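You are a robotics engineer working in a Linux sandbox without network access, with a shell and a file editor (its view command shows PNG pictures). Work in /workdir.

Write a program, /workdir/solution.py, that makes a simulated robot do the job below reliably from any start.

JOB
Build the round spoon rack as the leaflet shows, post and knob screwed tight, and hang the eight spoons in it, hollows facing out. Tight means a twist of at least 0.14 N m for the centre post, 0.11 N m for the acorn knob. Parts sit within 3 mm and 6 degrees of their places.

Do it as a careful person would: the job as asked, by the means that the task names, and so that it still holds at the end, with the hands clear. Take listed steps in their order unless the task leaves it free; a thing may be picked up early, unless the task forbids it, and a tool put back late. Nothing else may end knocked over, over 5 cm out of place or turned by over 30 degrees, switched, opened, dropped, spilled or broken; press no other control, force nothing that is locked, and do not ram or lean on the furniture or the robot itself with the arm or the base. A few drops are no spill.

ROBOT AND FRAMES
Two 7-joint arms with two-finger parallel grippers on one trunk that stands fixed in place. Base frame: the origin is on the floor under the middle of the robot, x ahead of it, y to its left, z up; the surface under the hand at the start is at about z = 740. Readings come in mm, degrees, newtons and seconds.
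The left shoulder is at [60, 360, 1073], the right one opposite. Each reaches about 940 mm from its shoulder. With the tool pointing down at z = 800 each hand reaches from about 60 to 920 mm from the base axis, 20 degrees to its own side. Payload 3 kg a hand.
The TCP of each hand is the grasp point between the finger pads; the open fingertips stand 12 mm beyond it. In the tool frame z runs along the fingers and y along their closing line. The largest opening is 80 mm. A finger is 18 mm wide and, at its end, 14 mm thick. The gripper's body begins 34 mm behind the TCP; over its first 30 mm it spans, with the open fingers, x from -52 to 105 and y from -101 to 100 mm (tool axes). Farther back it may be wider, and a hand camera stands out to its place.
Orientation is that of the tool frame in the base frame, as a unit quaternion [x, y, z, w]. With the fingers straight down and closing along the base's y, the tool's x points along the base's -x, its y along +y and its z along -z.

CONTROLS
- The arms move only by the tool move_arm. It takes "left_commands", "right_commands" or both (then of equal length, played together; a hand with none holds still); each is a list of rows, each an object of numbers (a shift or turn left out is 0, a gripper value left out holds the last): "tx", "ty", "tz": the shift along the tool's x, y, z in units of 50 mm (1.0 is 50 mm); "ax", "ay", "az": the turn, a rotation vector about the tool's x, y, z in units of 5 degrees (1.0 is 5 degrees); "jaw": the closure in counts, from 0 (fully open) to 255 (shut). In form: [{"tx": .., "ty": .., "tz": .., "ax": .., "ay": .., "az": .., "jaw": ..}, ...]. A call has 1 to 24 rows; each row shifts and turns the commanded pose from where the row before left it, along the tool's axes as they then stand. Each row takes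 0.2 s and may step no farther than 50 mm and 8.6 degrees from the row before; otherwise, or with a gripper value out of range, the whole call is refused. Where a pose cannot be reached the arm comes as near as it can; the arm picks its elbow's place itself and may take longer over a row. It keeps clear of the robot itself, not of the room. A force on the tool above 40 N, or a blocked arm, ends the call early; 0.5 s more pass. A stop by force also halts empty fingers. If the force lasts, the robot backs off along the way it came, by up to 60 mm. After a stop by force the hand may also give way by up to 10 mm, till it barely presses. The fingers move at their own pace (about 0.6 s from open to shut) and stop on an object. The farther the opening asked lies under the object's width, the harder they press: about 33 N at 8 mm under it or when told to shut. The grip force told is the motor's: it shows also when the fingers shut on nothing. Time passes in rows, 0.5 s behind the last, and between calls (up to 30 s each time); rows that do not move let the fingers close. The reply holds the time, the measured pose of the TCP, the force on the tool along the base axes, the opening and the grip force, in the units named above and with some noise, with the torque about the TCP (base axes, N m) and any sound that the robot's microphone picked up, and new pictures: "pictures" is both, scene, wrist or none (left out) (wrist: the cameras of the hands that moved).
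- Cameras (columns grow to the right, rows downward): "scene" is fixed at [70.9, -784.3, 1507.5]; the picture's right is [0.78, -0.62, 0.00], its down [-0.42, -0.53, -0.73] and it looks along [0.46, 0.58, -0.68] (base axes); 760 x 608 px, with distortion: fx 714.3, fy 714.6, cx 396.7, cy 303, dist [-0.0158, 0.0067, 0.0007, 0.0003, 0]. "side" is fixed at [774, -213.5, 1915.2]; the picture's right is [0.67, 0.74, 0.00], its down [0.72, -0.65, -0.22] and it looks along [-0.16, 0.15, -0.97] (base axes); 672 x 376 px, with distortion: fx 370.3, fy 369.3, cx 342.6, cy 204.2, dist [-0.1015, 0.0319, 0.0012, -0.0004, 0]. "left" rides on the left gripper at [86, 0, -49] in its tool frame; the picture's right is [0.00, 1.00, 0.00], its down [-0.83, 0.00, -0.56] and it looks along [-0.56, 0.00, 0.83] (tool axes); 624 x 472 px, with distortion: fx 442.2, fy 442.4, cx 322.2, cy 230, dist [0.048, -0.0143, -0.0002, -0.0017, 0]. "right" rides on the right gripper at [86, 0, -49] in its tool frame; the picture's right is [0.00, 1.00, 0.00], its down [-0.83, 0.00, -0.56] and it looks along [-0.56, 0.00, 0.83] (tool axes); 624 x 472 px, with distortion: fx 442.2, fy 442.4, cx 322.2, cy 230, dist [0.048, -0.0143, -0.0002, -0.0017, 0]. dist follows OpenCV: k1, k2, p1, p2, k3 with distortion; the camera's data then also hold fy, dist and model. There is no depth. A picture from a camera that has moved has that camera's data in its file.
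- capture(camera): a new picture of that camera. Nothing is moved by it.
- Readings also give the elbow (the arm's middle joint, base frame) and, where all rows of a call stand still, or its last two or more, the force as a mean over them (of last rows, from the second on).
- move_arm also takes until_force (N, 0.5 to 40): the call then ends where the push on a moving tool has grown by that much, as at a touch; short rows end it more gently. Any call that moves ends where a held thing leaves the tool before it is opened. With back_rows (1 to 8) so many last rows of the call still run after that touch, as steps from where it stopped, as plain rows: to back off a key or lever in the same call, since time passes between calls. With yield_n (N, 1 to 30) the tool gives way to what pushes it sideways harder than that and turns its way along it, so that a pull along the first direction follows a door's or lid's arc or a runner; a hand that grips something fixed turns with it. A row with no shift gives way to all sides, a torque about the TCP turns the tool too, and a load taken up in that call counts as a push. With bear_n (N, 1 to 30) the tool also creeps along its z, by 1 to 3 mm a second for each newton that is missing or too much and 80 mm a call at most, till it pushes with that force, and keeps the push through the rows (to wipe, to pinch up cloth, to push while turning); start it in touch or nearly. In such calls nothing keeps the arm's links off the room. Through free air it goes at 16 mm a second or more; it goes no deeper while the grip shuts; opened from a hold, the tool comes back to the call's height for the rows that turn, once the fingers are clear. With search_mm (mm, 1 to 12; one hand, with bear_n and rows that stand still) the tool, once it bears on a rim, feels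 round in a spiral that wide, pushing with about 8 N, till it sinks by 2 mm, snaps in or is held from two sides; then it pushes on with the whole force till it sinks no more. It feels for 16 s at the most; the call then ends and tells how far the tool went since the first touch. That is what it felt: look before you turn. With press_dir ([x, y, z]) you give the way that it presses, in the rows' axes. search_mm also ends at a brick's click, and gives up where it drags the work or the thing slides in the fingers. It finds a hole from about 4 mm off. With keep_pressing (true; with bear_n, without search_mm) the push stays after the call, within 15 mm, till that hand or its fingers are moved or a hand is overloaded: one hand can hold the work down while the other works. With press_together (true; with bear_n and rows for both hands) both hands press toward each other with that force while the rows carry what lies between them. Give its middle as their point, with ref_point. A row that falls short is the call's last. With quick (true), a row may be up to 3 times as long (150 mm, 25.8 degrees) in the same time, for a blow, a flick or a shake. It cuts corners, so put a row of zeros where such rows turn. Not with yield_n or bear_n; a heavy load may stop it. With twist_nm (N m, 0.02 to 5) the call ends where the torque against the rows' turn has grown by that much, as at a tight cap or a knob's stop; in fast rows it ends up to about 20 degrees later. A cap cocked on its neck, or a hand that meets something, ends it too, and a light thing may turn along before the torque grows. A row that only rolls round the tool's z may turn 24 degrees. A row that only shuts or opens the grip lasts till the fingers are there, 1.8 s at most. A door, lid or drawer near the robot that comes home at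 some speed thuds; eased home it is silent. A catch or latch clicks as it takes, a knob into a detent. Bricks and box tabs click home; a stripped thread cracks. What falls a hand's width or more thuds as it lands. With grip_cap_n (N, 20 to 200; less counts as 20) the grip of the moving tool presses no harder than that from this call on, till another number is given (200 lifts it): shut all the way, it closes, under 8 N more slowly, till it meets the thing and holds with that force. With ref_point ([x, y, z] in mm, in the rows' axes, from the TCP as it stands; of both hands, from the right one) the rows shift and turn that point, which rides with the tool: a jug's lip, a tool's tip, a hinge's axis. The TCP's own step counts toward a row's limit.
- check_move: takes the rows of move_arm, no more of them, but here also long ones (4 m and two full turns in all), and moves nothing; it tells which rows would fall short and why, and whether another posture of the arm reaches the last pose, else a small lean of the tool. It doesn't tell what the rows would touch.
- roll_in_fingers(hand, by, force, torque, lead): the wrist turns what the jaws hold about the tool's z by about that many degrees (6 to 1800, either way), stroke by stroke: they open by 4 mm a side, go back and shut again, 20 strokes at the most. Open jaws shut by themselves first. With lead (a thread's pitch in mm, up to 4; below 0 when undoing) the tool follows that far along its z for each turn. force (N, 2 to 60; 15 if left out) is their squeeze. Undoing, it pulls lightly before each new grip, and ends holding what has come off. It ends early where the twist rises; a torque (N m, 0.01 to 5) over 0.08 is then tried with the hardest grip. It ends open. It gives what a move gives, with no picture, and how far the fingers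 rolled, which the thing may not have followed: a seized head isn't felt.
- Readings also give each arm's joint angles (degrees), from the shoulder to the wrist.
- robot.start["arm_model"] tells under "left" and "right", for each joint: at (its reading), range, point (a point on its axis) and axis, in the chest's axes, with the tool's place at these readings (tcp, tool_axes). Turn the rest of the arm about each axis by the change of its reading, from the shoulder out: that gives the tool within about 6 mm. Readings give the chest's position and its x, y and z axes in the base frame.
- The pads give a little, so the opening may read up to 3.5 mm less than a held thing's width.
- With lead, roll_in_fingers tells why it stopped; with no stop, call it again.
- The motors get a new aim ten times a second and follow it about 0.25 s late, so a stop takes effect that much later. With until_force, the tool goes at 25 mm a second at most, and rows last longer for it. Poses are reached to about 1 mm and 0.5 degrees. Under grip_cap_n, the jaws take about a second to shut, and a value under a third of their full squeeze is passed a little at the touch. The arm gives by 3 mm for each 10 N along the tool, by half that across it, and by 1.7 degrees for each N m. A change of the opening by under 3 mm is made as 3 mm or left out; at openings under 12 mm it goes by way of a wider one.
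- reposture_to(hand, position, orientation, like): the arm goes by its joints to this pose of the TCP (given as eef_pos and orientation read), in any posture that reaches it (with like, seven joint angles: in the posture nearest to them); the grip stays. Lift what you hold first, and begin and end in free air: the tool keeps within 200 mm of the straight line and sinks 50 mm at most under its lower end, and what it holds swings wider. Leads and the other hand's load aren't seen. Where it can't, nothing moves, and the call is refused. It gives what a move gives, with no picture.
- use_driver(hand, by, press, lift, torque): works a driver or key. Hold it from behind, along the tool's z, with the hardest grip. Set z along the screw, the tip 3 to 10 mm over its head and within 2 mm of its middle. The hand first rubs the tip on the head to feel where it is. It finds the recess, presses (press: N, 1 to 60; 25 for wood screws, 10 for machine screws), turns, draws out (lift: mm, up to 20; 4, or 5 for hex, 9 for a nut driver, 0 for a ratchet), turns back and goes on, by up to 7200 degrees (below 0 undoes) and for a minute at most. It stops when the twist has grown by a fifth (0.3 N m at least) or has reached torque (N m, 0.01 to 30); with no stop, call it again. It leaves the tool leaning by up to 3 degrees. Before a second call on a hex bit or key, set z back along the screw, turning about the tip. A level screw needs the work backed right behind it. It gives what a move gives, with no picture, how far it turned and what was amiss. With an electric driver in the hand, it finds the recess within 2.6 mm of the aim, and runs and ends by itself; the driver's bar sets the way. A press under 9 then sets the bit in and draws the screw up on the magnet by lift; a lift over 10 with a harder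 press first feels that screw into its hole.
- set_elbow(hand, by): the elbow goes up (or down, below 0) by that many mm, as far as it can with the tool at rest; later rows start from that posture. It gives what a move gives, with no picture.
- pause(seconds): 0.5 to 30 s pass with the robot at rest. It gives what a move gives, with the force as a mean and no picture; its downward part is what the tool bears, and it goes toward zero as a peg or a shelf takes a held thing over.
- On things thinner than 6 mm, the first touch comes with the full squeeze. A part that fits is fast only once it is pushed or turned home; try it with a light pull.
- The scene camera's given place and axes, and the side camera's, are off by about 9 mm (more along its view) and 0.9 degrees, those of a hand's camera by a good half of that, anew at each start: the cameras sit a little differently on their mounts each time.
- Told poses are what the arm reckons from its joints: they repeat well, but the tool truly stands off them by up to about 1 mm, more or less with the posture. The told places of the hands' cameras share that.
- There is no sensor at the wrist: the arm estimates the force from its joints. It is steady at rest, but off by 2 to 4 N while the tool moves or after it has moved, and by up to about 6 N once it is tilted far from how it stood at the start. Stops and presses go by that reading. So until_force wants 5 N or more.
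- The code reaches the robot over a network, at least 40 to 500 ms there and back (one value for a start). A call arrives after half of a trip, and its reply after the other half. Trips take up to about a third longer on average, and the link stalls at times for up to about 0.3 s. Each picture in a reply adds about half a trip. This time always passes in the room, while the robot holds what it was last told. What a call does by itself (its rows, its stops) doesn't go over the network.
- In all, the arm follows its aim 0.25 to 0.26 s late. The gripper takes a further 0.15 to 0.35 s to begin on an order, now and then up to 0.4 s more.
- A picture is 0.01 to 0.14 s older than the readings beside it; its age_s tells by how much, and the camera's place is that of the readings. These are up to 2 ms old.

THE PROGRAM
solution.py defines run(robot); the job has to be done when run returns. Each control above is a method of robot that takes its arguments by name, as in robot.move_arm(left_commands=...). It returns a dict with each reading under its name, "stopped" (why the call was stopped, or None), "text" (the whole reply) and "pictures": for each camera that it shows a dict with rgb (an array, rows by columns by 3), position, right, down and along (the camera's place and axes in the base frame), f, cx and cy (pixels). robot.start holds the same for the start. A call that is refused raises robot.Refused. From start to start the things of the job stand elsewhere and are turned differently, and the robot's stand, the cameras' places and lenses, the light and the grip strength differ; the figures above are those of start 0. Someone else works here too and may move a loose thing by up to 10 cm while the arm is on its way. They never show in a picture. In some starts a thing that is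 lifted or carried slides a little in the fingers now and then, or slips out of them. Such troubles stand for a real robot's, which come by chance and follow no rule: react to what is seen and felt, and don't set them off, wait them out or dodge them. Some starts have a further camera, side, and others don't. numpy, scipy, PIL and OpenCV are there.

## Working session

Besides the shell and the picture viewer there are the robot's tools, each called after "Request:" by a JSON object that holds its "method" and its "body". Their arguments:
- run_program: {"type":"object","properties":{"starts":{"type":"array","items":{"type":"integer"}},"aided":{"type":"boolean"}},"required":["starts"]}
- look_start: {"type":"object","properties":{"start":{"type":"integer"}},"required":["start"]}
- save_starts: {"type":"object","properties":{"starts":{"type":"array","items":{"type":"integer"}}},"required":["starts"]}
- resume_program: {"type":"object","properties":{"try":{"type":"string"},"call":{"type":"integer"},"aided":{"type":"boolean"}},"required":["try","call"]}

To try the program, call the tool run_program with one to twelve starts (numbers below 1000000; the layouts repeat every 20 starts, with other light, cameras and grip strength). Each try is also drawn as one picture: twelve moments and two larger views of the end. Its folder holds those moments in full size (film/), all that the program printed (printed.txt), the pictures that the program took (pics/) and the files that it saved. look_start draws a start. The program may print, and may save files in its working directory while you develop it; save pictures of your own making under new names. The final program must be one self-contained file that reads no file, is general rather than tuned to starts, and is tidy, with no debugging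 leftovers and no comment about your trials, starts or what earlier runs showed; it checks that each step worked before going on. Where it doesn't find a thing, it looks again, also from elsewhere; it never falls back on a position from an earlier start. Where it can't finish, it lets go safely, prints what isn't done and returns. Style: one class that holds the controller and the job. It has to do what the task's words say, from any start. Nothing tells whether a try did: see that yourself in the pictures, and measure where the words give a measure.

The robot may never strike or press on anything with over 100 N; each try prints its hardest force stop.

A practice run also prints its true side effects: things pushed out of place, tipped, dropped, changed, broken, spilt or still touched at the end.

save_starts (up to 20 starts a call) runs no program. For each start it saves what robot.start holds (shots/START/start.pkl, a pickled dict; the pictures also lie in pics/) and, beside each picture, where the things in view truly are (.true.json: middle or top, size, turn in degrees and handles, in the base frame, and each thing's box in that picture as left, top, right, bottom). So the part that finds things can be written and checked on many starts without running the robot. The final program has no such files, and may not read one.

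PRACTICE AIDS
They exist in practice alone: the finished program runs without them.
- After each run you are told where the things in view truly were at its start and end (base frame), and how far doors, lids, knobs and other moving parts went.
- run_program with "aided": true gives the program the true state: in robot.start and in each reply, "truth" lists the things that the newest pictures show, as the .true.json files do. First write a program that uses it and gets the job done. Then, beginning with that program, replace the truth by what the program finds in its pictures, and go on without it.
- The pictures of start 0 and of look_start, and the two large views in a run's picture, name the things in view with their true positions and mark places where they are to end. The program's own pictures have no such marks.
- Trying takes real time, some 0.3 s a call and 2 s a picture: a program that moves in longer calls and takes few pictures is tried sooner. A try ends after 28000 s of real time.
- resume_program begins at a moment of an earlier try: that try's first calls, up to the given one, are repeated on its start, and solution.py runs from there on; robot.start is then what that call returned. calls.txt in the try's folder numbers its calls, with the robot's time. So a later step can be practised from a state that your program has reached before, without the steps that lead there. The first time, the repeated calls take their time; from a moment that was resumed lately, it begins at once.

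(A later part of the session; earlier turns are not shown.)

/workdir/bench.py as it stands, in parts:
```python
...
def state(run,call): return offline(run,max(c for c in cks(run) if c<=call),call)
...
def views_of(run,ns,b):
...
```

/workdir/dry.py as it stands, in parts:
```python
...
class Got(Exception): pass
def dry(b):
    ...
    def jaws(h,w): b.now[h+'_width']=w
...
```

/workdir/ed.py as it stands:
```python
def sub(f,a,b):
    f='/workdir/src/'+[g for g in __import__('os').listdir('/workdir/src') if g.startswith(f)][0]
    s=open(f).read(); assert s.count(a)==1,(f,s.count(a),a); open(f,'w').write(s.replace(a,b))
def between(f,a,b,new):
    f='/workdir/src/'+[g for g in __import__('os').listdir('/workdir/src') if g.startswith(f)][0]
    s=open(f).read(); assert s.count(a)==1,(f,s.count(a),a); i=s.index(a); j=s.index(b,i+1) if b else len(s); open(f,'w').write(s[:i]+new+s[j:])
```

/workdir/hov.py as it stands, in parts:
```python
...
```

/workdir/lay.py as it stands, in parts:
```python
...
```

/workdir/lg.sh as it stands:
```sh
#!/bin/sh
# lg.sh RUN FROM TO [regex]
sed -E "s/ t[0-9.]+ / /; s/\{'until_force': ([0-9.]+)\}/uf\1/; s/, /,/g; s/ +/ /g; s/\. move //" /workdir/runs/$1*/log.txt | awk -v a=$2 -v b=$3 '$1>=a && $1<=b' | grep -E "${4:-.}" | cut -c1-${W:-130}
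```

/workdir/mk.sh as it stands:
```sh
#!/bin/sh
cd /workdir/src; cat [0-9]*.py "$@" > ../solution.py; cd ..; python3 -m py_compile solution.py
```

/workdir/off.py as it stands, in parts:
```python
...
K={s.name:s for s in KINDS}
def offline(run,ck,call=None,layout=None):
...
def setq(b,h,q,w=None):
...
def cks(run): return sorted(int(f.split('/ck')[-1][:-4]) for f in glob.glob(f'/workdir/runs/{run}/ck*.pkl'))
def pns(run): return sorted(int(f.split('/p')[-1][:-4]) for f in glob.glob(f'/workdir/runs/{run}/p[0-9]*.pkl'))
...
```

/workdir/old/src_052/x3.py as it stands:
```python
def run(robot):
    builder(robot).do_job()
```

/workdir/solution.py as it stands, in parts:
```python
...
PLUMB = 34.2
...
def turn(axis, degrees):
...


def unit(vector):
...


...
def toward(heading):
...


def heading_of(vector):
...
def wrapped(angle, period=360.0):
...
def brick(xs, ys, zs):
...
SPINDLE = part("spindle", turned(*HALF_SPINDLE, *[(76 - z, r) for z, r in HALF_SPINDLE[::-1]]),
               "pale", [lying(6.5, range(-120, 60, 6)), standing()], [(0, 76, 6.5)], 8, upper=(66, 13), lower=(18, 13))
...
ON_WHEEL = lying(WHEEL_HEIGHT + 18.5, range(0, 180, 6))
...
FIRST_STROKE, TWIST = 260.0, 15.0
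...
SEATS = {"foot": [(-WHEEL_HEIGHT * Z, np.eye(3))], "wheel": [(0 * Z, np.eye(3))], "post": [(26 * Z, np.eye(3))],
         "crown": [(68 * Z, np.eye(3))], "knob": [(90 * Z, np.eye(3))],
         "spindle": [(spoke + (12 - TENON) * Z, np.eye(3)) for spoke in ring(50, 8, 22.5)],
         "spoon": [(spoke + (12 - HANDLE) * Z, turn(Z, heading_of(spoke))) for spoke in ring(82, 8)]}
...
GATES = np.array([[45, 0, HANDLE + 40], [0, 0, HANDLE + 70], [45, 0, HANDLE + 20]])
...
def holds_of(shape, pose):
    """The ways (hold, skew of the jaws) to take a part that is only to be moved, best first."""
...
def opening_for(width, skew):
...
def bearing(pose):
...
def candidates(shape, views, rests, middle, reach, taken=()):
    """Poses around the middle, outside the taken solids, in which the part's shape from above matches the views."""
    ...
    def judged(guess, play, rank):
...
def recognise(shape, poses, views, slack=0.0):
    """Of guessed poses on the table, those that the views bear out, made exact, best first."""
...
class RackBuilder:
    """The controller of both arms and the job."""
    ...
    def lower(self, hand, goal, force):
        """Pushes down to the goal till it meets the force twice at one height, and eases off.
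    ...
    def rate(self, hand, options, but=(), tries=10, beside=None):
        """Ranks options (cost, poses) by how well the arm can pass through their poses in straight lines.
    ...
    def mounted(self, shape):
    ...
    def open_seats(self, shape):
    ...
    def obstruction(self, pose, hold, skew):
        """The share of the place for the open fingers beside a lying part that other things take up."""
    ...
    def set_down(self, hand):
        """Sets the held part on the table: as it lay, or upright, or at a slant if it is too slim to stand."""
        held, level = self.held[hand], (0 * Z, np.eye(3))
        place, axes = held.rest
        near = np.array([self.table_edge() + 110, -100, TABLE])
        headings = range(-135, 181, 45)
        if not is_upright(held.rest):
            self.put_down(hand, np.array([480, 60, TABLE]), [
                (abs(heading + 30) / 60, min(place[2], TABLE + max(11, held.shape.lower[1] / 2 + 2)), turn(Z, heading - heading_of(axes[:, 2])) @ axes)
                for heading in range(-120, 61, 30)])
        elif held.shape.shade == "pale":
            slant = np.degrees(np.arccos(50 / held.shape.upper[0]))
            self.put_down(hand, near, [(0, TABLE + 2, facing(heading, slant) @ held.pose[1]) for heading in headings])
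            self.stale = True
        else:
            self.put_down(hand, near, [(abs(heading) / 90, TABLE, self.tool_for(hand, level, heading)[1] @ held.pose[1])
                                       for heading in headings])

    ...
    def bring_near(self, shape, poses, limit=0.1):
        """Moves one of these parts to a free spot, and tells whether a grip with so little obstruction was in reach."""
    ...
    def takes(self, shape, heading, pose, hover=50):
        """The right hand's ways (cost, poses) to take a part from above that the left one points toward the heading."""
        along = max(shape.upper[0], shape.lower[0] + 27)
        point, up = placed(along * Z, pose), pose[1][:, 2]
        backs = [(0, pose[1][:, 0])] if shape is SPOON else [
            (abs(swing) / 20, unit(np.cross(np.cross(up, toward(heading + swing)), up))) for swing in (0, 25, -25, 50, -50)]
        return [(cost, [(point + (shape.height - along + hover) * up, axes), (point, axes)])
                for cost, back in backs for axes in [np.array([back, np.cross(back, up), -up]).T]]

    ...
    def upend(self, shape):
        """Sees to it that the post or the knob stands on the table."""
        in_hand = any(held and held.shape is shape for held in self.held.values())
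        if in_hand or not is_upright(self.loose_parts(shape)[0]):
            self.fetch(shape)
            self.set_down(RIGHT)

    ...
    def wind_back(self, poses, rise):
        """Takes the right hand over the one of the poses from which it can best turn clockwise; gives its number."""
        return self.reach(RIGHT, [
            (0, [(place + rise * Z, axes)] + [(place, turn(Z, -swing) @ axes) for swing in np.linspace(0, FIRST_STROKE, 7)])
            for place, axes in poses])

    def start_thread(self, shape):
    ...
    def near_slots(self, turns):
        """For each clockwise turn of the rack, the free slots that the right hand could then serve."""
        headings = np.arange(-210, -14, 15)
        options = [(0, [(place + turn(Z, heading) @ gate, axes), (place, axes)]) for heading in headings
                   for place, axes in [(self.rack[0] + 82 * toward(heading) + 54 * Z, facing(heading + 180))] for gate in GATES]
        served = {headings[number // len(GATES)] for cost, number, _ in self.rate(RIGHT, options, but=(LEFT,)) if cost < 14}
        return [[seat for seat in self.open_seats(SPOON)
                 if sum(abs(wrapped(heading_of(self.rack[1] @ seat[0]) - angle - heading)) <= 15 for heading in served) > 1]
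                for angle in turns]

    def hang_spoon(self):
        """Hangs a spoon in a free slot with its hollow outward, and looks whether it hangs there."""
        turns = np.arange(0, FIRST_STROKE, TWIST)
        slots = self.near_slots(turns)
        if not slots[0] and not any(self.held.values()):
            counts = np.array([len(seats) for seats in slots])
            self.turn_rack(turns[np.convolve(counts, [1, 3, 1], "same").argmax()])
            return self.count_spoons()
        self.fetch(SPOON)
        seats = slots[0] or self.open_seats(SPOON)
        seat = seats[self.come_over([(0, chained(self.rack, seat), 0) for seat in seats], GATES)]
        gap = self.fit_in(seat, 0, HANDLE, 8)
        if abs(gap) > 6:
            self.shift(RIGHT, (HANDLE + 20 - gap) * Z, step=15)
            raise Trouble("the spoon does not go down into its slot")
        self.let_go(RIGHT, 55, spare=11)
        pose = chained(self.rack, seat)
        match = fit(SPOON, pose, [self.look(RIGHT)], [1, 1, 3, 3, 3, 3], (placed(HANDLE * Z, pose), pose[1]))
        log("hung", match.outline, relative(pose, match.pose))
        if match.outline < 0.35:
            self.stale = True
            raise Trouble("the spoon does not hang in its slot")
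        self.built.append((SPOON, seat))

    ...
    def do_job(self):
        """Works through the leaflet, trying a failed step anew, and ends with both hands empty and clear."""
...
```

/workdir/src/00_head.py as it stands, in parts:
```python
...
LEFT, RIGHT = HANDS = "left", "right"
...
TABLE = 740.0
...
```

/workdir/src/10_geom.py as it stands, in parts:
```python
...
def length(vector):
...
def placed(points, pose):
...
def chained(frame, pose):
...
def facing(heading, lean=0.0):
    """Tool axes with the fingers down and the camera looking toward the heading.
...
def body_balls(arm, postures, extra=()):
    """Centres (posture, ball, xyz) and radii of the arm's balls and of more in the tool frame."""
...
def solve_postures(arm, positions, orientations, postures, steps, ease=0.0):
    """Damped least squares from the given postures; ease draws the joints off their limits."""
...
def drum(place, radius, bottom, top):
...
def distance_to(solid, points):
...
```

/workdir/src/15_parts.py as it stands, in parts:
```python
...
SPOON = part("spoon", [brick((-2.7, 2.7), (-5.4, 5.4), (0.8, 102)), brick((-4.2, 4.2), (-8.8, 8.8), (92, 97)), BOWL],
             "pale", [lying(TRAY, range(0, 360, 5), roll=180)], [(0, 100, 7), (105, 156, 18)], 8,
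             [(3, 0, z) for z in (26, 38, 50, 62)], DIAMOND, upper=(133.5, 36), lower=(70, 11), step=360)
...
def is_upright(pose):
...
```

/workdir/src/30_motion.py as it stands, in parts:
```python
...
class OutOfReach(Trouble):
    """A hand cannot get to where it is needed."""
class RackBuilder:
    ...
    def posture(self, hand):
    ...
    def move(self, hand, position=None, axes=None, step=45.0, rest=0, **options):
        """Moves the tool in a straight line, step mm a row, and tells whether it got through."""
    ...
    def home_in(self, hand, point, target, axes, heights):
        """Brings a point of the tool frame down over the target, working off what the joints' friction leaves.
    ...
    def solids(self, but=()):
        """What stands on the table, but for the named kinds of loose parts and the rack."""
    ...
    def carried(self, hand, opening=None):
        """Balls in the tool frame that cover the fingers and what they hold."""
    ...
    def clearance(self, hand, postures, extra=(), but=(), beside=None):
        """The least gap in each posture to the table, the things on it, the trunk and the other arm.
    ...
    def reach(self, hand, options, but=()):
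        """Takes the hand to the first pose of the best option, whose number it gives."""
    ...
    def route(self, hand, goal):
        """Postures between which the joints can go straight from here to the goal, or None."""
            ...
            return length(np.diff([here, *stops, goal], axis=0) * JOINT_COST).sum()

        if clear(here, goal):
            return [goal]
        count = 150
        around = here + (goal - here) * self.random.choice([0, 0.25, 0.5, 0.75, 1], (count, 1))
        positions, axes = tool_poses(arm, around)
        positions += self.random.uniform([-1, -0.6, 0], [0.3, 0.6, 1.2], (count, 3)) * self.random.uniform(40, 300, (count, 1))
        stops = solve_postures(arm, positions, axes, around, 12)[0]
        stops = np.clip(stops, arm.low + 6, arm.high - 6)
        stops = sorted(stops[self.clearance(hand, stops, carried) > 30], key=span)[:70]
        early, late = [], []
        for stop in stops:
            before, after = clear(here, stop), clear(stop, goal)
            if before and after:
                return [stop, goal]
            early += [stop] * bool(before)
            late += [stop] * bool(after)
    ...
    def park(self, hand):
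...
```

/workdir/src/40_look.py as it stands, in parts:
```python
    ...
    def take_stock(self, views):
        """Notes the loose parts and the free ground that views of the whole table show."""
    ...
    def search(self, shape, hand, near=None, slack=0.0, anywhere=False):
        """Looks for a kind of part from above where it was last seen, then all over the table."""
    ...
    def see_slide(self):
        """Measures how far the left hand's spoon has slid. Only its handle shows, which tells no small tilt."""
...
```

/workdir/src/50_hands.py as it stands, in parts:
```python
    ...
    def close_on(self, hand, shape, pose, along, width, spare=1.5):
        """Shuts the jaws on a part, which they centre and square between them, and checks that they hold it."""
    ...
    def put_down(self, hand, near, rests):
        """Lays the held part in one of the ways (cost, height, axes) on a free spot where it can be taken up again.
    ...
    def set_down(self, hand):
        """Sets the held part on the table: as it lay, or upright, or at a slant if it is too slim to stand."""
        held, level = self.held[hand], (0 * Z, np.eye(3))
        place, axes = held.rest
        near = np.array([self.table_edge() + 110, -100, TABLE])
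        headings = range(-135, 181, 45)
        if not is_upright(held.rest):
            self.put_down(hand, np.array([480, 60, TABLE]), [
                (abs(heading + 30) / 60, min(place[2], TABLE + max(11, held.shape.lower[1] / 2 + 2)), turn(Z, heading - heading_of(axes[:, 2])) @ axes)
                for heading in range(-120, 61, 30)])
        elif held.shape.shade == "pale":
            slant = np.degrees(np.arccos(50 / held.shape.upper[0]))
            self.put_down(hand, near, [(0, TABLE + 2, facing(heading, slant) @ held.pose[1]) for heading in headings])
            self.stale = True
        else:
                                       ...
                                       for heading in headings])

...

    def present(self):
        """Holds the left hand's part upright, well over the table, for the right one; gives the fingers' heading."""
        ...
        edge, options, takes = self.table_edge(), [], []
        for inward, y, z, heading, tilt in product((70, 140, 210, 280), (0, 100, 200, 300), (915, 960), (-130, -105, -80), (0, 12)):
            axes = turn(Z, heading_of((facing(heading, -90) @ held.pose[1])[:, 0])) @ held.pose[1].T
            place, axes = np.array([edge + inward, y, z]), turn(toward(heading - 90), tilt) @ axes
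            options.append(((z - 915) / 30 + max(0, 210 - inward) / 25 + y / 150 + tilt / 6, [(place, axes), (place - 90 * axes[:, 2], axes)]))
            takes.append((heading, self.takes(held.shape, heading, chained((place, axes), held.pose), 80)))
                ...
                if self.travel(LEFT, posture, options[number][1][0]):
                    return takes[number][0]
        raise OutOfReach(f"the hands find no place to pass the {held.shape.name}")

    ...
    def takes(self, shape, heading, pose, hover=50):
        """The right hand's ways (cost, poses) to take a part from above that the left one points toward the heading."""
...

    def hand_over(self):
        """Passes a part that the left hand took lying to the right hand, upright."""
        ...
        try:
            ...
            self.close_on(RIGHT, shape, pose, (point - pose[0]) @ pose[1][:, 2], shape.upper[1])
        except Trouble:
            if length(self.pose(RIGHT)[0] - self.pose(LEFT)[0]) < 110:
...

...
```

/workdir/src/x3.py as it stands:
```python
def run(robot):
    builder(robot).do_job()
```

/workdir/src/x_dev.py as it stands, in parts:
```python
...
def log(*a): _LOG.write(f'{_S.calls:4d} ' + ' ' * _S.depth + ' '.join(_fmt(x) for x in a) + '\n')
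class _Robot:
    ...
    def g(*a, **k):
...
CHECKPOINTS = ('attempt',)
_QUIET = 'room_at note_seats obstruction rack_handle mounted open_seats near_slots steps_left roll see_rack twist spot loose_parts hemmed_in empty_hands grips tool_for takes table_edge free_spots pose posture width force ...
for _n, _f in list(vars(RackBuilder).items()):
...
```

View /workdir/v/a.png

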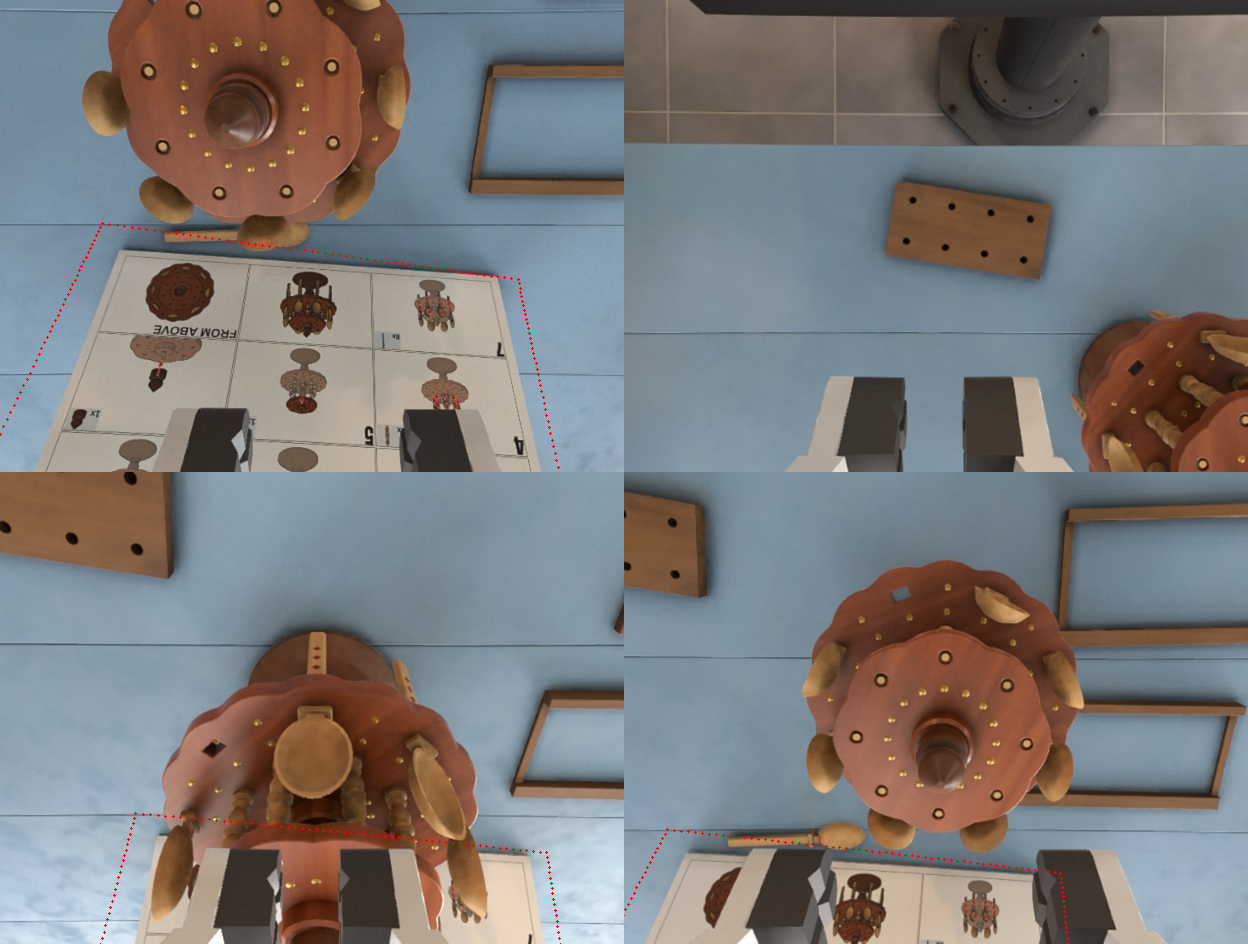

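```bash
cd /workdir && cat dry.py | head -30; W=170 ./lg.sh 052_start157 768 790 | grep -vE 'home_in|let_go|> look|check_rack|wall|! (make|mount|upend|fetch|pick)|attempt|back_off' | head -30; echo; W=170 ./lg.sh 052_start157 1198 1222 | grep -vE 'home_in|let_go|> look|check_rack|wall|! (make|mount|upend|fetch|pick)|attempt' | head -40
```

```text
exec(open('bench.py').read())
class Got(Exception): pass
def dry(b):
    def travel(hand,goal,pose):
        if b.route(hand,goal) is None: return False
        raise Got(hand,goal,pose)
    b.travel=travel; b.park=lambda h:None
    def jaws(h,w): b.now[h+'_width']=w
    b.jaws=jaws
    for h in HANDS: setq(b,h,[-20,-42,-13,144,-9,77,-28])
    return b
if __name__=='__main__':
  for run,ck,name in (('038_start56',cks('038_start56')[-2],'spindle'),('038_start53',47,'knob')):
    b=dry(offline(run,ck)); t0=time.time()
    try: b.bring_near(K[name],b.loose[name])
    except Got as g: print(run,g.args[0],g.args[2][0],g.args[2][1][:,2],time.time()-t0)
    except Trouble as e: print(run,e,time.time()-t0)
  run='038_start58'; b=offline(run,138); keep=dict(b.loose); b.take_stock(survey_views(run,b)); b.loose=keep
  q=b.posture(LEFT); dry(b); setq(b,LEFT,q); t0=time.time()
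  try: b.set_down(LEFT)
  except Got as g: print(run,g.args[0],g.args[2][0],time.time()-t0)
 768 l [331.6,195.1,789.9] F[0.0,-1.0,-0.4] Tz0.22 w10.2 q[20,8,11,164,14,17,21] 
 769 l [337.8,196.0,823.9] F[-0.7,-1.2,-1.8] Tz-0.01 w10.2 q[19,0,11,164,14,25,22] 
 769 < pick = True
 769 > hand_over
 770 r [329.8,-560.0,1150.0] F[0.7,-0.7,1.3] Tz-0.01 w56.4 q[-21,-42,-13,144,-8,77,-28] 
 770 > present
 771 . repo l [307.0,138.8,834.4] F[-1.1,-0.4,-1.1] Tz0.2 w10.2 q[17,6,10,156,53,50,-68] 
 772 . repo l [374.5,27.6,922.7] F[-2.7,-1.3,-2.6] Tz0.43 w10.2 q[12,12,11,147,93,76,-158] 
 773 . repo l [368.5,0.3,915.5] F[-2.1,-0.8,-2.3] Tz0.32 w10.2 q[14,14,13,146,97,74,-159] 
 773 < present = -105
 774 > see_load left view774
 774 < see_load = {pose=([367.1,-3.9,846.0],<x75.7 z[0.5,1.8,57.3]>) marks=2 outline=0.78 worth=0.98}
 774 > set_down left
 774 > put_down left [480.0,60.0,740.0] ((1.50,751.00,<x31.1 z[-28.6,-49.6,0.0]>),(1.00,751.00,<x61.1 z[0.0,-57.3,0.0]>),(0.50,751.00,<x91.1 z[28.7,-49.6,0.0]>),(0.00,751
 775 . repo l [367.7,93.8,897.9] F[-2.4,-2.3,-1.4] Tz0.33 w10.2 q[12,5,8,149,70,64,-122] 
 776 . repo l [444.6,464.2,822.8] F[-0.4,-1.2,-0.9] Tz0.18 w10.2 q[-7,10,-7,150,-14,30,-32] 
 777 l [444.9,464.3,779.7] F[0.2,-0.6,0.3] Tz0.05 w10.2 q[-7,17,-7,149,-14,24,-30] 
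 777 > lower left [444.9,464.4,757.6] 6
 778 l [445.0,464.2,754.6] F[-0.4,-0.7,0.2] Tz0.07 w10.2 q[-6,22,-7,147,-15,20,-30] uf6 
 779 l [444.8,464.2,754.3] F[-0.6,-0.7,0.3] Tz0.09 w10.2 q[-6,22,-7,147,-15,20,-30] 
 779 < lower = -3.32
 780 l [444.8,464.2,754.4] F[-0.7,-0.2,0.4] Tz0.11 w30.1 q[-6,22,-7,147,-14,20,-29] 
 781 l [444.5,464.7,814.6] F[-0.4,0.2,-2.3] Tz-0.02 w30.1 q[-7,11,-7,150,-13,29,-31] 
 781 ! hand_over OutOfReach the right hand finds no way to [368. 0. 979.]
 781 ! hang_spoon OutOfReach the right hand finds no way to [368. 0. 979.]
 781 > review
 781 > count_spoons
 781 > find_rack
 782 . repo l [330.4,560.3,1150.1] F[1.5,0.6,-1.1] Tz-0.02 w30.1 q[-21,-42,-12,144,-8,77,-28] 
 783 . repo r [463.6,-359.6,1150.0] F[1.0,-1.2,0.8] Tz-0.02 w56.4 q[0,-24,0,131,1,80,1] 

1198 l [329.9,560.1,1150.1] F[0.5,0.6,0.1] Tz-0.07 w22.0 q[-20,-42,-13,144,-9,77,-28] 
1198 ! grasp OutOfReach the left hand finds no way to [ 574. -262. 754.]
1198 > grasp left spoon ([408.0,-176.1,757.5],<x51.7 z[-9.4,-56.5,0.0]>)
1199 l [329.9,560.1,1150.1] F[0.5,0.7,0.2] Tz-0.06 w22.0 q[-20,-42,-13,144,-9,77,-28] 
1200 . repo l [581.5,328.7,1167.5] F[1.6,1.2,-1.6] Tz-0.04 w22.0 q[6,-5,3,110,-16,80,-26] 
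1201 . repo l [568.2,-102.0,1048.0] F[1.6,0.1,-0.5] Tz0.08 w22.0 q[34,33,16,75,-22,83,-23] 
1202 . repo l [393.9,-259.2,843.7] F[2.4,0.3,-1.1] Tz0.11 w22.0 q[45,51,24,78,-27,65,-22] 
1204 l [393.4,-255.1,809.1] F[1.4,-1.0,0.5] Tz-0.05 w22.0 q[46,53,23,79,-28,62,-22] 
1205 l [395.7,-246.3,768.9] F[1.9,-0.3,2.5] Tz0.13 w22.0 q[46,56,22,80,-30,58,-21] uf14 
1206 l [395.6,-245.4,760.5] F[1.5,-1.2,1.1] Tz-0.06 w22.0 q[46,57,22,80,-30,57,-21] uf14 
1207 l [394.7,-246.0,755.2] F[2.4,-0.1,1.0] Tz0.08 w22.0 q[46,58,22,79,-30,57,-21] uf10 
1207 > close_on left spoon ([406.7,-177.0,742.7],<x80.7 z[-9.2,-56.5,2.7]>) 70 11 1.50
1208 l [394.6,-246.0,755.2] F[2.3,0.0,1.1] Tz0.08 w10.2 q[46,58,22,79,-30,57,-21] 
1209 l [394.3,-251.6,784.3] F[0.7,-0.7,-1.1] Tz-0.1 w10.2 q[46,55,22,79,-29,60,-22] 
1210 l [393.1,-257.8,818.5] F[-0.1,0.1,-1.8] Tz-0.18 w10.2 q[46,53,23,78,-28,63,-22] 
1210 < pick = True
1210 > hand_over
1211 r [330.1,-560.1,1149.8] F[0.7,-3.1,0.8] Tz-0.15 w54.2 q[-18,-42,-15,144,-10,78,-26] 
1211 > present
1211 ! present OutOfReach the hands find no place to pass the spoon
1211 > set_down left
1211 > put_down left [480.0,60.0,740.0] ((1.50,742.70,<x60.0 z[-28.6,-49.6,2.7]>),(1.00,742.70,<x90.0 z[0.0,-57.2,2.7]>),(0.50,742.70,<x120.0 z[28.6,-49.6,2.7]>),(0.00,74
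1211 ! put_down OutOfReach the left hand finds no way to [728. 204. 755.]
1211 ! set_down OutOfReach the left hand finds no way to [728. 204. 755.]
1211 ! hand_over OutOfReach the left hand finds no way to [728. 204. 755.]
1211 ! hang_spoon OutOfReach the left hand finds no way to [728. 204. 755.]
1211 > back_off
1212 l [393.2,-257.5,889.0] F[1.4,0.9,-1.3] Tz0.02 w10.2 q[45,46,25,79,-26,68,-24] 
1212 > review
1212 > count_spoons
1212 > find_rack
1212 ! find_rack OutOfReach the left hand finds no way to [ 330. 560. 1150.]
1212 ! count_spoons OutOfReach the left hand finds no way to [ 330. 560. 1150.]
1212 ! review OutOfReach the left hand finds no way to [ 330. 560. 1150.]
1212 > back_off
1213 l [393.3,-257.1,958.6] F[1.4,1.3,-1.6] Tz-0.03 w10.2 q[45,42,26,76,-23,75,-25] 
1213 > hang_spoon
1213 > fetch spoon
1213 > hand_over
1214 r [330.1,-560.1,1149.8] F[0.9,-3.2,1.5] Tz-0.1 w54.2 q[-18,-42,-15,144,-10,78,-26] 
```

```bash
cd /workdir && cat > t.py <<'E'
exec(open('bench.py').read())
for f in sorted(glob.glob('runs/0[345]*_start*/log.txt')):
    run=f[5:-8]; L=open(f).read().split('\n'); want=None; out=[]
    for l in L:
        m=re.match(r'\s*(\d+)\s+! (\w+) Trouble the (\w+) slipped out of the (\w)',l)
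        if m and (not want or want[0]!=int(m[1])):
            if want: out.append(f'{want[2]}@{want[1]}:?')
            want=(int(m[1]),m[2],m[3])
        elif want and '> take_stock' in l:
            n=int(l.split()[0]); c=[k for k in cks(run) if k>=n]
            try:
                b=state(run,n); ns=[p for p in pns(run) if int(re.search(r'view(\d+)',l)[1])<=p<=n]; vs=views_of(run,ns,b); sh=K[want[2]]
                old=list(b.loose[sh.name]); b.held={h:None for h in HANDS}; b.take_stock(vs)
                new=[p for p in b.loose[sh.name] if all(length(p[0]-o[0])>10 or is_upright(p)!=is_upright(o) for o in old)]
                s=''
                for p in new[:1]:
                    mid=placed(sh.height/2*Z,p); s=f'leaf{distance_to(b.leaflet[0],mid):.0f} rack{length((mid-b.rack[0])[:2]) if b.rack else -1:.0f} ({mid[0]:.0f},{mid[1]:.0f})'
                out.append(f'{want[2]}@{want[1]}:{s or "same/none"}')
            except Exception as e: out.append('err')
            want=None
    if out: print(run[:3],run[9:],'; '.join(out),flush=True)
E
timeout 570 python3 t.py
```

```text
036 50 spindle@come_over:leaf263 rack198 (545,-203); spoon@come_over:same/none
038 56 spindle@come_over:same/none
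038 57 post@grasp:leaf273 rack-1 (337,82); spoon@lower:leaf263 rack198 (387,-252)
038 69 spindle@come_over:leaf274 rack192 (468,-368)
047 41 knob@put_down:same/none
047 42 spindle@lower:same/none
047 43 knob@put_down:leaf406 rack-1 (396,-50); post@put_down:leaf271 rack-1 (522,57); spindle@come_over:leaf280 rack169 (542,-239); spindle@come_over:leaf280 rack169 (542,-239); spindle@grasp:leaf393 rack289 (440,-307); spindle@put_down:leaf280 rack169 (542,-239)
047 44 post@grasp:leaf51 rack-1 (724,-127); spoon@put_down:leaf233 rack-1 (674,288); spindle@lower:same/none; crown@grasp:leaf317 rack466 (434,-449); crown@come_over:leaf216 rack388 (527,-394); spoon@present:leaf250 rack320 (661,301); spoon@come_over:leaf363 rack208 (436,113)
047 45 post@grasp:leaf240 rack367 (537,-423); spindle@come_over:leaf253 rack126 (498,-151); spindle@come_over:leaf225 rack103 (555,47)
047 46 wheel@grasp:leaf170 rack-1 (642,-375); spindle@come_over:leaf341 rack110 (445,-199); spindle@come_over:leaf350 rack129 (428,-143)
047 47 knob@grasp:leaf311 rack-1 (390,-112); knob@present:leaf319 rack-1 (378,8)
```

```bash
cd /workdir && python3 - <<'E'
exec(open('ed.py').read())
sub('50','''            slant = np.degrees(np.arccos(50 / held.shape.upper[0]))
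            self.put_down(hand, near, [(0, TABLE + 2, facing(heading, slant) @ held.pose[1]) for heading in headings])
''','''            tip = held.pose[0]
            slant = np.degrees(np.arccos(min(1, 52 / length(tip))) - np.arctan2(tip[0], tip[2]))
            self.put_down(hand, near, [(0, TABLE + 2, facing(heading, slant) @ held.pose[1]) for heading in headings])
''')
sub('50','def present(self):','def present(self, heights):')
sub('50','(0, 100, 200, 300), (915, 960), (-130','(0, 100, 200, 300), heights, (-130')
sub('50','options.append(((z - 915) / 30','options.append(((z - heights[0]) / 30')
between('50','    def hand_over(self):','        except Trouble:','''    def meet(self):
        """Brings the right hand over the left one's part, higher up if it has to; gives the pose that takes it."""
        held = self.held[LEFT]
        for heights in TABLE + np.array([[175, 220], [260, 300]]):
            with suppress(OutOfReach):
                heading = self.present(heights)
                if held.shape is SPOON:
                    self.see_slide()
                options = self.takes(held.shape, heading, chained(self.pose(LEFT), held.pose))
                return options[self.reach(RIGHT, options)][1][1]
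        raise OutOfReach(f"the hands find no place to pass the {held.shape.name}")

    def hand_over(self):
        """Passes a part that the left hand took lying to the right hand, upright."""
        held, shape = self.held[LEFT], self.held[LEFT].shape
        self.park(RIGHT)
        self.jaws(RIGHT, shape.upper[1] + 20)
        try:
            point, axes = self.meet()
            pose = chained(self.pose(LEFT), held.pose)
            self.move(RIGHT, point - (shape.height - shape.upper[0] + 20) * axes[:, 2], step=20)
            self.home_in(RIGHT, np.zeros(3), point, axes, (10, 0))
            self.close_on(RIGHT, shape, pose, (point - pose[0]) @ pose[1][:, 2], shape.upper[1])
''')
sub('50','''                    return takes[number][0]
        raise OutOfReach(f"the hands find no place to pass the {held.shape.name}")''','''                    return takes[number][0]
        raise OutOfReach(f"the left hand cannot hold the {held.shape.name} out")''')
E
cat > t.py <<'E'
exec(open('dry.py').read().split("if __name__")[0])
for run,ck in (('052_start155',1149),('052_start157',989),('052_start157',1412)):
    b=state(run,ck); q=b.posture(RIGHT); dry(b); setq(b,RIGHT,q); t0=time.time()
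    print(b.held[RIGHT].pose[0])
    try: b.set_down(RIGHT)
    except Got as g: print(run,g.args[0],g.args[2][0],time.time()-t0)
    except Trouble as e: print(run,e,time.time()-t0)
b=state('052_start157',1211); ck=min(c for c in cks('052_start157') if c>=1211); b.held=offline('052_start157',ck).held; b.loose=offline('052_start157',ck).loose
goal=np.array([-20,-42,-13,144,-9,77,-28.])
print(b.clearance(LEFT,b.posture(LEFT)[None],b.carried(LEFT)))
for i in range(4): t0=time.time(); r=b.route(LEFT,goal); print(r and len(r),time.time()-t0)
E
python3 t.py
```

```text
[ 16.82   1.62 130.26]
052_start155 right [ 379.4  -153.27  864.  ] 2.020542860031128
[ 24.63   6.33 127.72]
052_start157 right [ 389.66 -330.74  863.94] 1.7937140464782715
[ 22.3    7.31 130.45]
052_start157 right [461.08 338.75 863.92] 1.9775550365447998
[2.76]
None 0.33260297775268555
None 0.33710813522338867
None 0.3644123077392578
None 0.34786248207092285
```

```bash
cd /workdir && cat > t.py <<'E'
exec(open('dry.py').read().split("if __name__")[0])
b=state('052_start157',1211); ck=min(c for c in cks('052_start157') if c>=1211); b.held=offline('052_start157',ck).held; b.loose=offline('052_start157',ck).loose
for q in ([46,58,22,79,-30,57,-21],[46,53,23,78,-28,63,-22],[45,46,25,79,-26,68,-24],[45,42,26,76,-23,75,-25],[34,33,16,75,-22,83,-23]):
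    c,r=body_balls(b.arm[LEFT],np.array([q],float),b.carried(LEFT)); c=c[0]
    g={'trunk':(distance_to(drum([-30,0],190,0,1800),c)-r)}
    g['solids']=np.min([distance_to(s,c)-r for s in b.solids()],0)
    print({k:(round(v.min(),1),int(v.argmin()),len(r)) for k,v in g.items()}, b.clearance(LEFT,np.array([q],float),b.carried(LEFT)))
E
python3 t.py
```

```text
{'trunk': (np.float64(8.2), 7, 68), 'solids': (np.float64(14.1), 14, 68)} [-9.82]
{'trunk': (np.float64(2.8), 7, 68), 'solids': (np.float64(16.6), 50, 68)} [2.76]
{'trunk': (np.float64(-1.1), 7, 68), 'solids': (np.float64(46.2), 59, 68)} [-1.08]
{'trunk': (np.float64(-5.8), 7, 68), 'solids': (np.float64(80.7), 59, 68)} [-5.82]
{'trunk': (np.float64(45.5), 7, 68), 'solids': (np.float64(75.1), 60, 68)} [45.48]
```

```bash
cd /workdir && python3 - <<'E'
exec(open('ed.py').read())
sub('30','''        stops = solve_postures(arm, positions, axes, around, 12)[0]
''','''        around[:, 2] += self.random.normal(0, 12, count)
        stops = solve_postures(arm, positions, axes, around, 12)[0]
''')
E
cat > t.py <<'E'
exec(open('dry.py').read().split("if __name")[0])
b=state('052_start157',1211); ck=min(c for c in cks('052_start157') if c>=1211); b.held=offline('052_start157',ck).held; b.loose=offline('052_start157',ck).loose
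goal=np.array([-20,-42,-13,144,-9,77,-28.])
for q in ([46,53,23,78,-28,63,-22],[45,46,25,79,-26,68,-24]):
  setq(b,LEFT,q)
  for i in range(6): t0=time.time(); r=b.route(LEFT,goal); print(r and np.round(r[0]),round(time.time()-t0,1))
E
python3 t.py
```

```text
None 0.5
None 0.5
None 0.4
None 0.4
None 0.4
None 0.3
[ 34.  28.  16.  76. -21.  86. -25.] 0.2
[ 26.   6.  26. 107. -16.  77. -21.] 0.2
None 0.3
[ 35.  28.  19.  77. -22.  85. -21.] 0.2
[ 27.  18.  27.  91. -21.  83. -20.] 0.2
[ 27.  26.  21.  76. -23.  87. -28.] 0.2
```

```bash
cd /workdir && awk 'length>120 {print FILENAME":"FNR":"$0}' src/[0-9]*.py | sed 's/^src.//'
```

```text
20_vision.py:299:    """Fits a spoon or spindle in each of the ways in which it may rest, or else freely, as one that lies across things."""
20_vision.py:312:        matches.append(judged((place - along * axes[:, 2], axes), [6, 6, slack, slack / 4, slack / 4, 5], rank * (1 if close else 3)))
30_motion.py:65:        steps = [np.r_[(position - start) @ start_axes @ turn(swing, row / count), swing] / count for row in range(count)]
30_motion.py:214:        positions += self.random.uniform([-1, -0.6, 0], [0.3, 0.6, 1.2], (count, 3)) * self.random.uniform(40, 300, (count, 1))
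40_look.py:22:            shots = [(np.array([x, y, TABLE]), 490, 0, PLUMB) for y, xs in zip(rows, ((420, 750), (750, 420))) for x in xs]
40_look.py:37:        return [seat for seat in SEATS[shape.name] if all(length(seat[0] - full[0]) > 1 for full in self.mounted(shape))]
40_look.py:41:        count = shape.count - len(self.mounted(shape)) - sum(bool(held) and held.shape is shape for held in self.held.values())
50_hands.py:61:            fingers = placed(brick((0,), np.outer((-1, 1), opening_for(width, skew) / 2 + 7).ravel(), range(3, -90, -10)), (point, axes))
50_hands.py:154:        retakes = [(0, [(placed(along * Z, pose) + rise * Z, facing(0 if upright else bearing(pose))) for rise in (85, 10)])
50_hands.py:181:                (abs(heading + 30) / 60, min(place[2], TABLE + max(11, held.shape.lower[1] / 2 + 2)), turn(Z, heading - heading_of(axes[:, 2])) @ axes)
50_hands.py:199:        ways = [(self.obstruction(pose, hold, skew), pose, hold, skew) for pose in poses for hold, skew in holds_of(shape, pose)]
50_hands.py:222:        for inward, y, z, heading, tilt in product((70, 140, 210, 280), (0, 100, 200, 300), heights, (-130, -105, -80), (0, 12)):
50_hands.py:225:            options.append(((z - heights[0]) / 30 + max(0, 210 - inward) / 25 + y / 150 + tilt / 6, [(place, axes), (place - 90 * axes[:, 2], axes)]))
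50_hands.py:246:            (abs(swing) / 20, unit(np.cross(np.cross(up, toward(heading + swing)), up))) for swing in (0, 25, -25, 50, -50)]
60_job.py:12:            options += [(cost + rank / 2, [(place + target[1] @ gate, axes), (place + gate[2] / 2 * Z, axes), (place, axes)])
60_job.py:65:            (abs(heading) / 30, [(seat + height * Z, facing(heading)) for height in (90, 26)]) for heading in headings])]
60_job.py:93:            self.bring_near(SPINDLE, recognise(SPINDLE, candidates(SPINDLE, [view], ON_WHEEL, self.rack[0], 100), [view]))
60_job.py:120:        headings = [(abs(skew) / 10, facing(across + side + skew)) for side in (-90, 90) for skew in (0, 15, -15, 30, -30)]
60_job.py:160:            (0, [(place + rise * Z, axes)] + [(place, turn(Z, -swing) @ axes) for swing in np.linspace(0, FIRST_STROKE, 7)])
60_job.py:272:        ways = [(cost, (spot - grip) * [1, 1, 0], facing(heading)) for cost, spot in spots for heading in range(-90, 91, 30)]
60_job.py:318:                   for place, axes in [(self.rack[0] + 82 * toward(heading) + 54 * Z, facing(heading + 180))] for gate in GATES]
60_job.py:319:        served = {headings[number // len(GATES)] for cost, number, _ in self.rate(RIGHT, options, but=(LEFT,)) if cost < 14}
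60_job.py:321:                 if sum(abs(wrapped(heading_of(self.rack[1] @ seat[0]) - angle - heading)) <= 15 for heading in served) > 1]
```

```bash
cd /workdir && python3 - <<'E'
exec(open('ed.py').read())
sub('20','"""Fits a spoon or spindle in each of the ways in which it may rest, or else freely, as one that lies across things."""','"""Fits a spoon or spindle in each way in which it may rest, or else freely, as one that lies across things."""')
sub('20','''        matches.append(judged((place - along * axes[:, 2], axes), [6, 6, slack, slack / 4, slack / 4, 5], rank * (1 if close else 3)))
''','''        matches.append(judged((place - along * axes[:, 2], axes), [6, 6, slack, slack / 4, slack / 4, 5],
                              rank * (1 if close else 3)))
''')
sub('30','''        steps = [np.r_[(position - start) @ start_axes @ turn(swing, row / count), swing] / count for row in range(count)]
''','''        way = (position - start) @ start_axes
        steps = [np.r_[way @ turn(swing, row / count), swing] / count for row in range(count)]
''')
sub('30','''        positions += self.random.uniform([-1, -0.6, 0], [0.3, 0.6, 1.2], (count, 3)) * self.random.uniform(40, 300, (count, 1))
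''','''        detours = self.random.uniform([-1, -0.6, 0], [0.3, 0.6, 1.2], (count, 3))
        positions += detours * self.random.uniform(40, 300, (count, 1))
''')
sub('40','''            shots = [(np.array([x, y, TABLE]), 490, 0, PLUMB) for y, xs in zip(rows, ((420, 750), (750, 420))) for x in xs]
''','''            shots = [(np.array([x, y, TABLE]), 490, 0, PLUMB) for x, y in zip((420, 750, 750, 420), np.repeat(rows, 2))]
''')
sub('40','''        return [seat for seat in SEATS[shape.name] if all(length(seat[0] - full[0]) > 1 for full in self.mounted(shape))]
''','''        filled = self.mounted(shape)
        return [seat for seat in SEATS[shape.name] if all(length(seat[0] - other[0]) > 1 for other in filled)]

    def holds(self, shape):
        return any(held and held.shape is shape for held in self.held.values())
''')
sub('40','''len(self.mounted(shape)) - sum(bool(held) and held.shape is shape for held in self.held.values())''','''len(self.mounted(shape)) - self.holds(shape)''')
sub('50','''        in_hand = any(held and held.shape is shape for held in self.held.values())
        if in_hand or not''','''        if self.holds(shape) or not''')
sub('50','''            fingers = placed(brick((0,), np.outer((-1, 1), opening_for(width, skew) / 2 + 7).ravel(), range(3, -90, -10)), (point, axes))
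''','''            out = opening_for(width, skew) / 2 + 7
            fingers = placed(brick((0,), (-out, out), range(3, -90, -10)), (point, axes))
''')
sub('50','''        retakes = [(0, [(placed(along * Z, pose) + rise * Z, facing(0 if upright else bearing(pose))) for rise in (85, 10)])
                   for pose in poses]
''','''        retakes = [(0, [(placed(along * Z, pose) + rise * Z, facing(0 if upright else bearing(pose)))
                        for rise in (85, 10)]) for pose in poses]
''')
sub('50','''            self.put_down(hand, np.array([480, 60, TABLE]), [
                (abs(heading + 30) / 60, min(place[2], TABLE + max(11, held.shape.lower[1] / 2 + 2)), turn(Z, heading - heading_of(axes[:, 2])) @ axes)
''','''            height = min(place[2], TABLE + max(11, held.shape.lower[1] / 2 + 2))
            self.put_down(hand, np.array([480, 60, TABLE]), [
                (abs(heading + 30) / 60, height, turn(Z, heading - heading_of(axes[:, 2])) @ axes)
''')
sub('50','''        ways = [(self.obstruction(pose, hold, skew), pose, hold, skew) for pose in poses for hold, skew in holds_of(shape, pose)]
''','''        ways = [(self.obstruction(pose, hold, skew), pose, hold, skew)
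                for pose in poses for hold, skew in holds_of(shape, pose)]
''')
sub('50','''        for inward, y, z, heading, tilt in product((70, 140, 210, 280), (0, 100, 200, 300), heights, (-130, -105, -80), (0, 12)):
''','''        spots = product((70, 140, 210, 280), (0, 100, 200, 300), heights)
        for (inward, y, z), heading, tilt in product(spots, (-130, -105, -80), (0, 12)):
''')
sub('50','''            options.append(((z - heights[0]) / 30 + max(0, 210 - inward) / 25 + y / 150 + tilt / 6, [(place, axes), (place - 90 * axes[:, 2], axes)]))
''','''            cost = (z - heights[0]) / 30 + max(0, 210 - inward) / 25 + y / 150 + tilt / 6
            options.append((cost, [(place, axes), (place - 90 * axes[:, 2], axes)]))
''')
sub('50','''        backs = [(0, pose[1][:, 0])] if shape is SPOON else [
            (abs(swing) / 20, unit(np.cross(np.cross(up, toward(heading + swing)), up))) for swing in (0, 25, -25, 50, -50)]
''','''        backs = [(0, pose[1][:, 0])] if shape is SPOON else [
            (abs(swing) / 20, unit(np.cross(np.cross(up, toward(heading + swing)), up)))
            for swing in (0, 25, -25, 50, -50)]
''')
sub('60','''            options += [(cost + rank / 2, [(place + target[1] @ gate, axes), (place + gate[2] / 2 * Z, axes), (place, axes)])
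''','''            options += [(cost + rank / 2, [(place + offset, axes) for offset in (target[1] @ gate, gate[2] / 2 * Z, 0)])
''')
sub('60','''            (abs(heading) / 30, [(seat + height * Z, facing(heading)) for height in (90, 26)]) for heading in headings])]
''','''            (abs(heading) / 30, [(seat + rise * Z, facing(heading)) for rise in (90, 26)]) for heading in headings])]
''')
sub('60','''            self.bring_near(SPINDLE, recognise(SPINDLE, candidates(SPINDLE, [view], ON_WHEEL, self.rack[0], 100), [view]))
''','''            guesses = candidates(SPINDLE, [view], ON_WHEEL, self.rack[0], 100)
            self.bring_near(SPINDLE, recognise(SPINDLE, guesses, [view]))
''')
sub('60','''        return self.reach(RIGHT, [
            (0, [(place + rise * Z, axes)] + [(place, turn(Z, -swing) @ axes) for swing in np.linspace(0, FIRST_STROKE, 7)])
            for place, axes in poses])
''','''        swings = turn(Z, -np.linspace(0, FIRST_STROKE, 7))
        return self.reach(RIGHT, [(0, [(place + rise * Z, axes)] + [(place, swing @ axes) for swing in swings])
                                  for place, axes in poses])
''')
sub('60','''        ways = [(cost, (spot - grip) * [1, 1, 0], facing(heading)) for cost, spot in spots for heading in range(-90, 91, 30)]
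''','''        ways = [(cost, (spot - grip) * [1, 1, 0], facing(heading))
                for cost, spot in spots for heading in range(-90, 91, 30)]
''')
between('60','''        options = [(0, [(place + turn(Z, heading) @ gate''','    def hang_spoon','''        grip = placed(SPOON.upper[0] * Z, SEATS["spoon"][0])
        options = [(0, [(self.rack[0] + turn(Z, heading) @ (grip + way), facing(heading + 180)) for way in (gate, 0)])
                   for heading, gate in product(headings, GATES)]
        served = np.unique([headings[number // len(GATES)]
                            for cost, number, _ in self.rate(RIGHT, options, but=(LEFT,)) if cost < 14])
        return [[seat for seat in self.open_seats(SPOON)
                 if np.sum(np.abs(wrapped(heading_of(self.rack[1] @ seat[0]) - angle - served)) <= 15) > 1]
                for angle in turns]

''')
E
awk 'length>120 {print FILENAME":"FNR":"$0}' src/[0-9]*.py
cat > src/z_run.py <<'E'


def run(robot):
    RackBuilder(robot).do_job()
E
cat > final.sh <<'E'
#!/bin/sh
cd /workdir/src; cat [0-9]*.py z_run.py | grep -v '^ *log(' > ../solution.py; cd ..; python3 -m py_compile solution.py
E
chmod +x final.sh; ./final.sh; python3 -m pyflakes solution.py 2>&1 | head; wc solution.py
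cat > t.py <<'E'
exec(open('dry.py').read().split("if __name")[0])
run='052_start150'; b=dry(state(run,900)); print([len(s) for s in b.near_slots(np.arange(0,260,15))], placed(SPOON.upper[0] * Z, SEATS["spoon"][0]))
b=state('052_start157',1213); q=b.posture(LEFT); dry(b)
try: b.meet()
except Got as g: print(g.args[0],g.args[2][0])
b=state('052_start157',1213); n=[p for p in pns('052_start157') if p>1213][0]; b=offline('052_start157',1213,n); b.look=lambda h: views_of('052_start157',[n],b)[0]; print(b.held[LEFT].taken[0]); b.see_slide(); print(b.held[LEFT].pose[0])
E
python3 t.py
```

```text
src/60_job.py:121:        headings = [(abs(skew) / 10, facing(across + side + skew)) for side in (-90, 90) for skew in (0, 15, -15, 30, -30)]
python3.13: No module named pyflakes
  1943  12389 101018 solution.py
[2, 3, 2, 2, 3, 2, 2, 3, 3, 3, 4, 4, 4, 5, 4, 4, 5, 4] [82.   0.  53.5]
left [508. 100. 915.]
[66.74 -0.   24.58]
[65.63 -0.   24.32]
```

```bash
cd /workdir && python3 - <<'E'
exec(open('ed.py').read())
sub('60','''facing(across + side + skew)) for side in (-90, 90) for skew''','''facing(across + side + skew))
                    for side in (-90, 90) for skew''')
E
sed -i "s/_QUIET = 'room_at/_QUIET = 'holds room_at/" src/x_dev.py; rm -rf old/src_053; cp -r src old/src_053; ./mk.sh x_dev.py x3.py
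```

```text
(no output)
```

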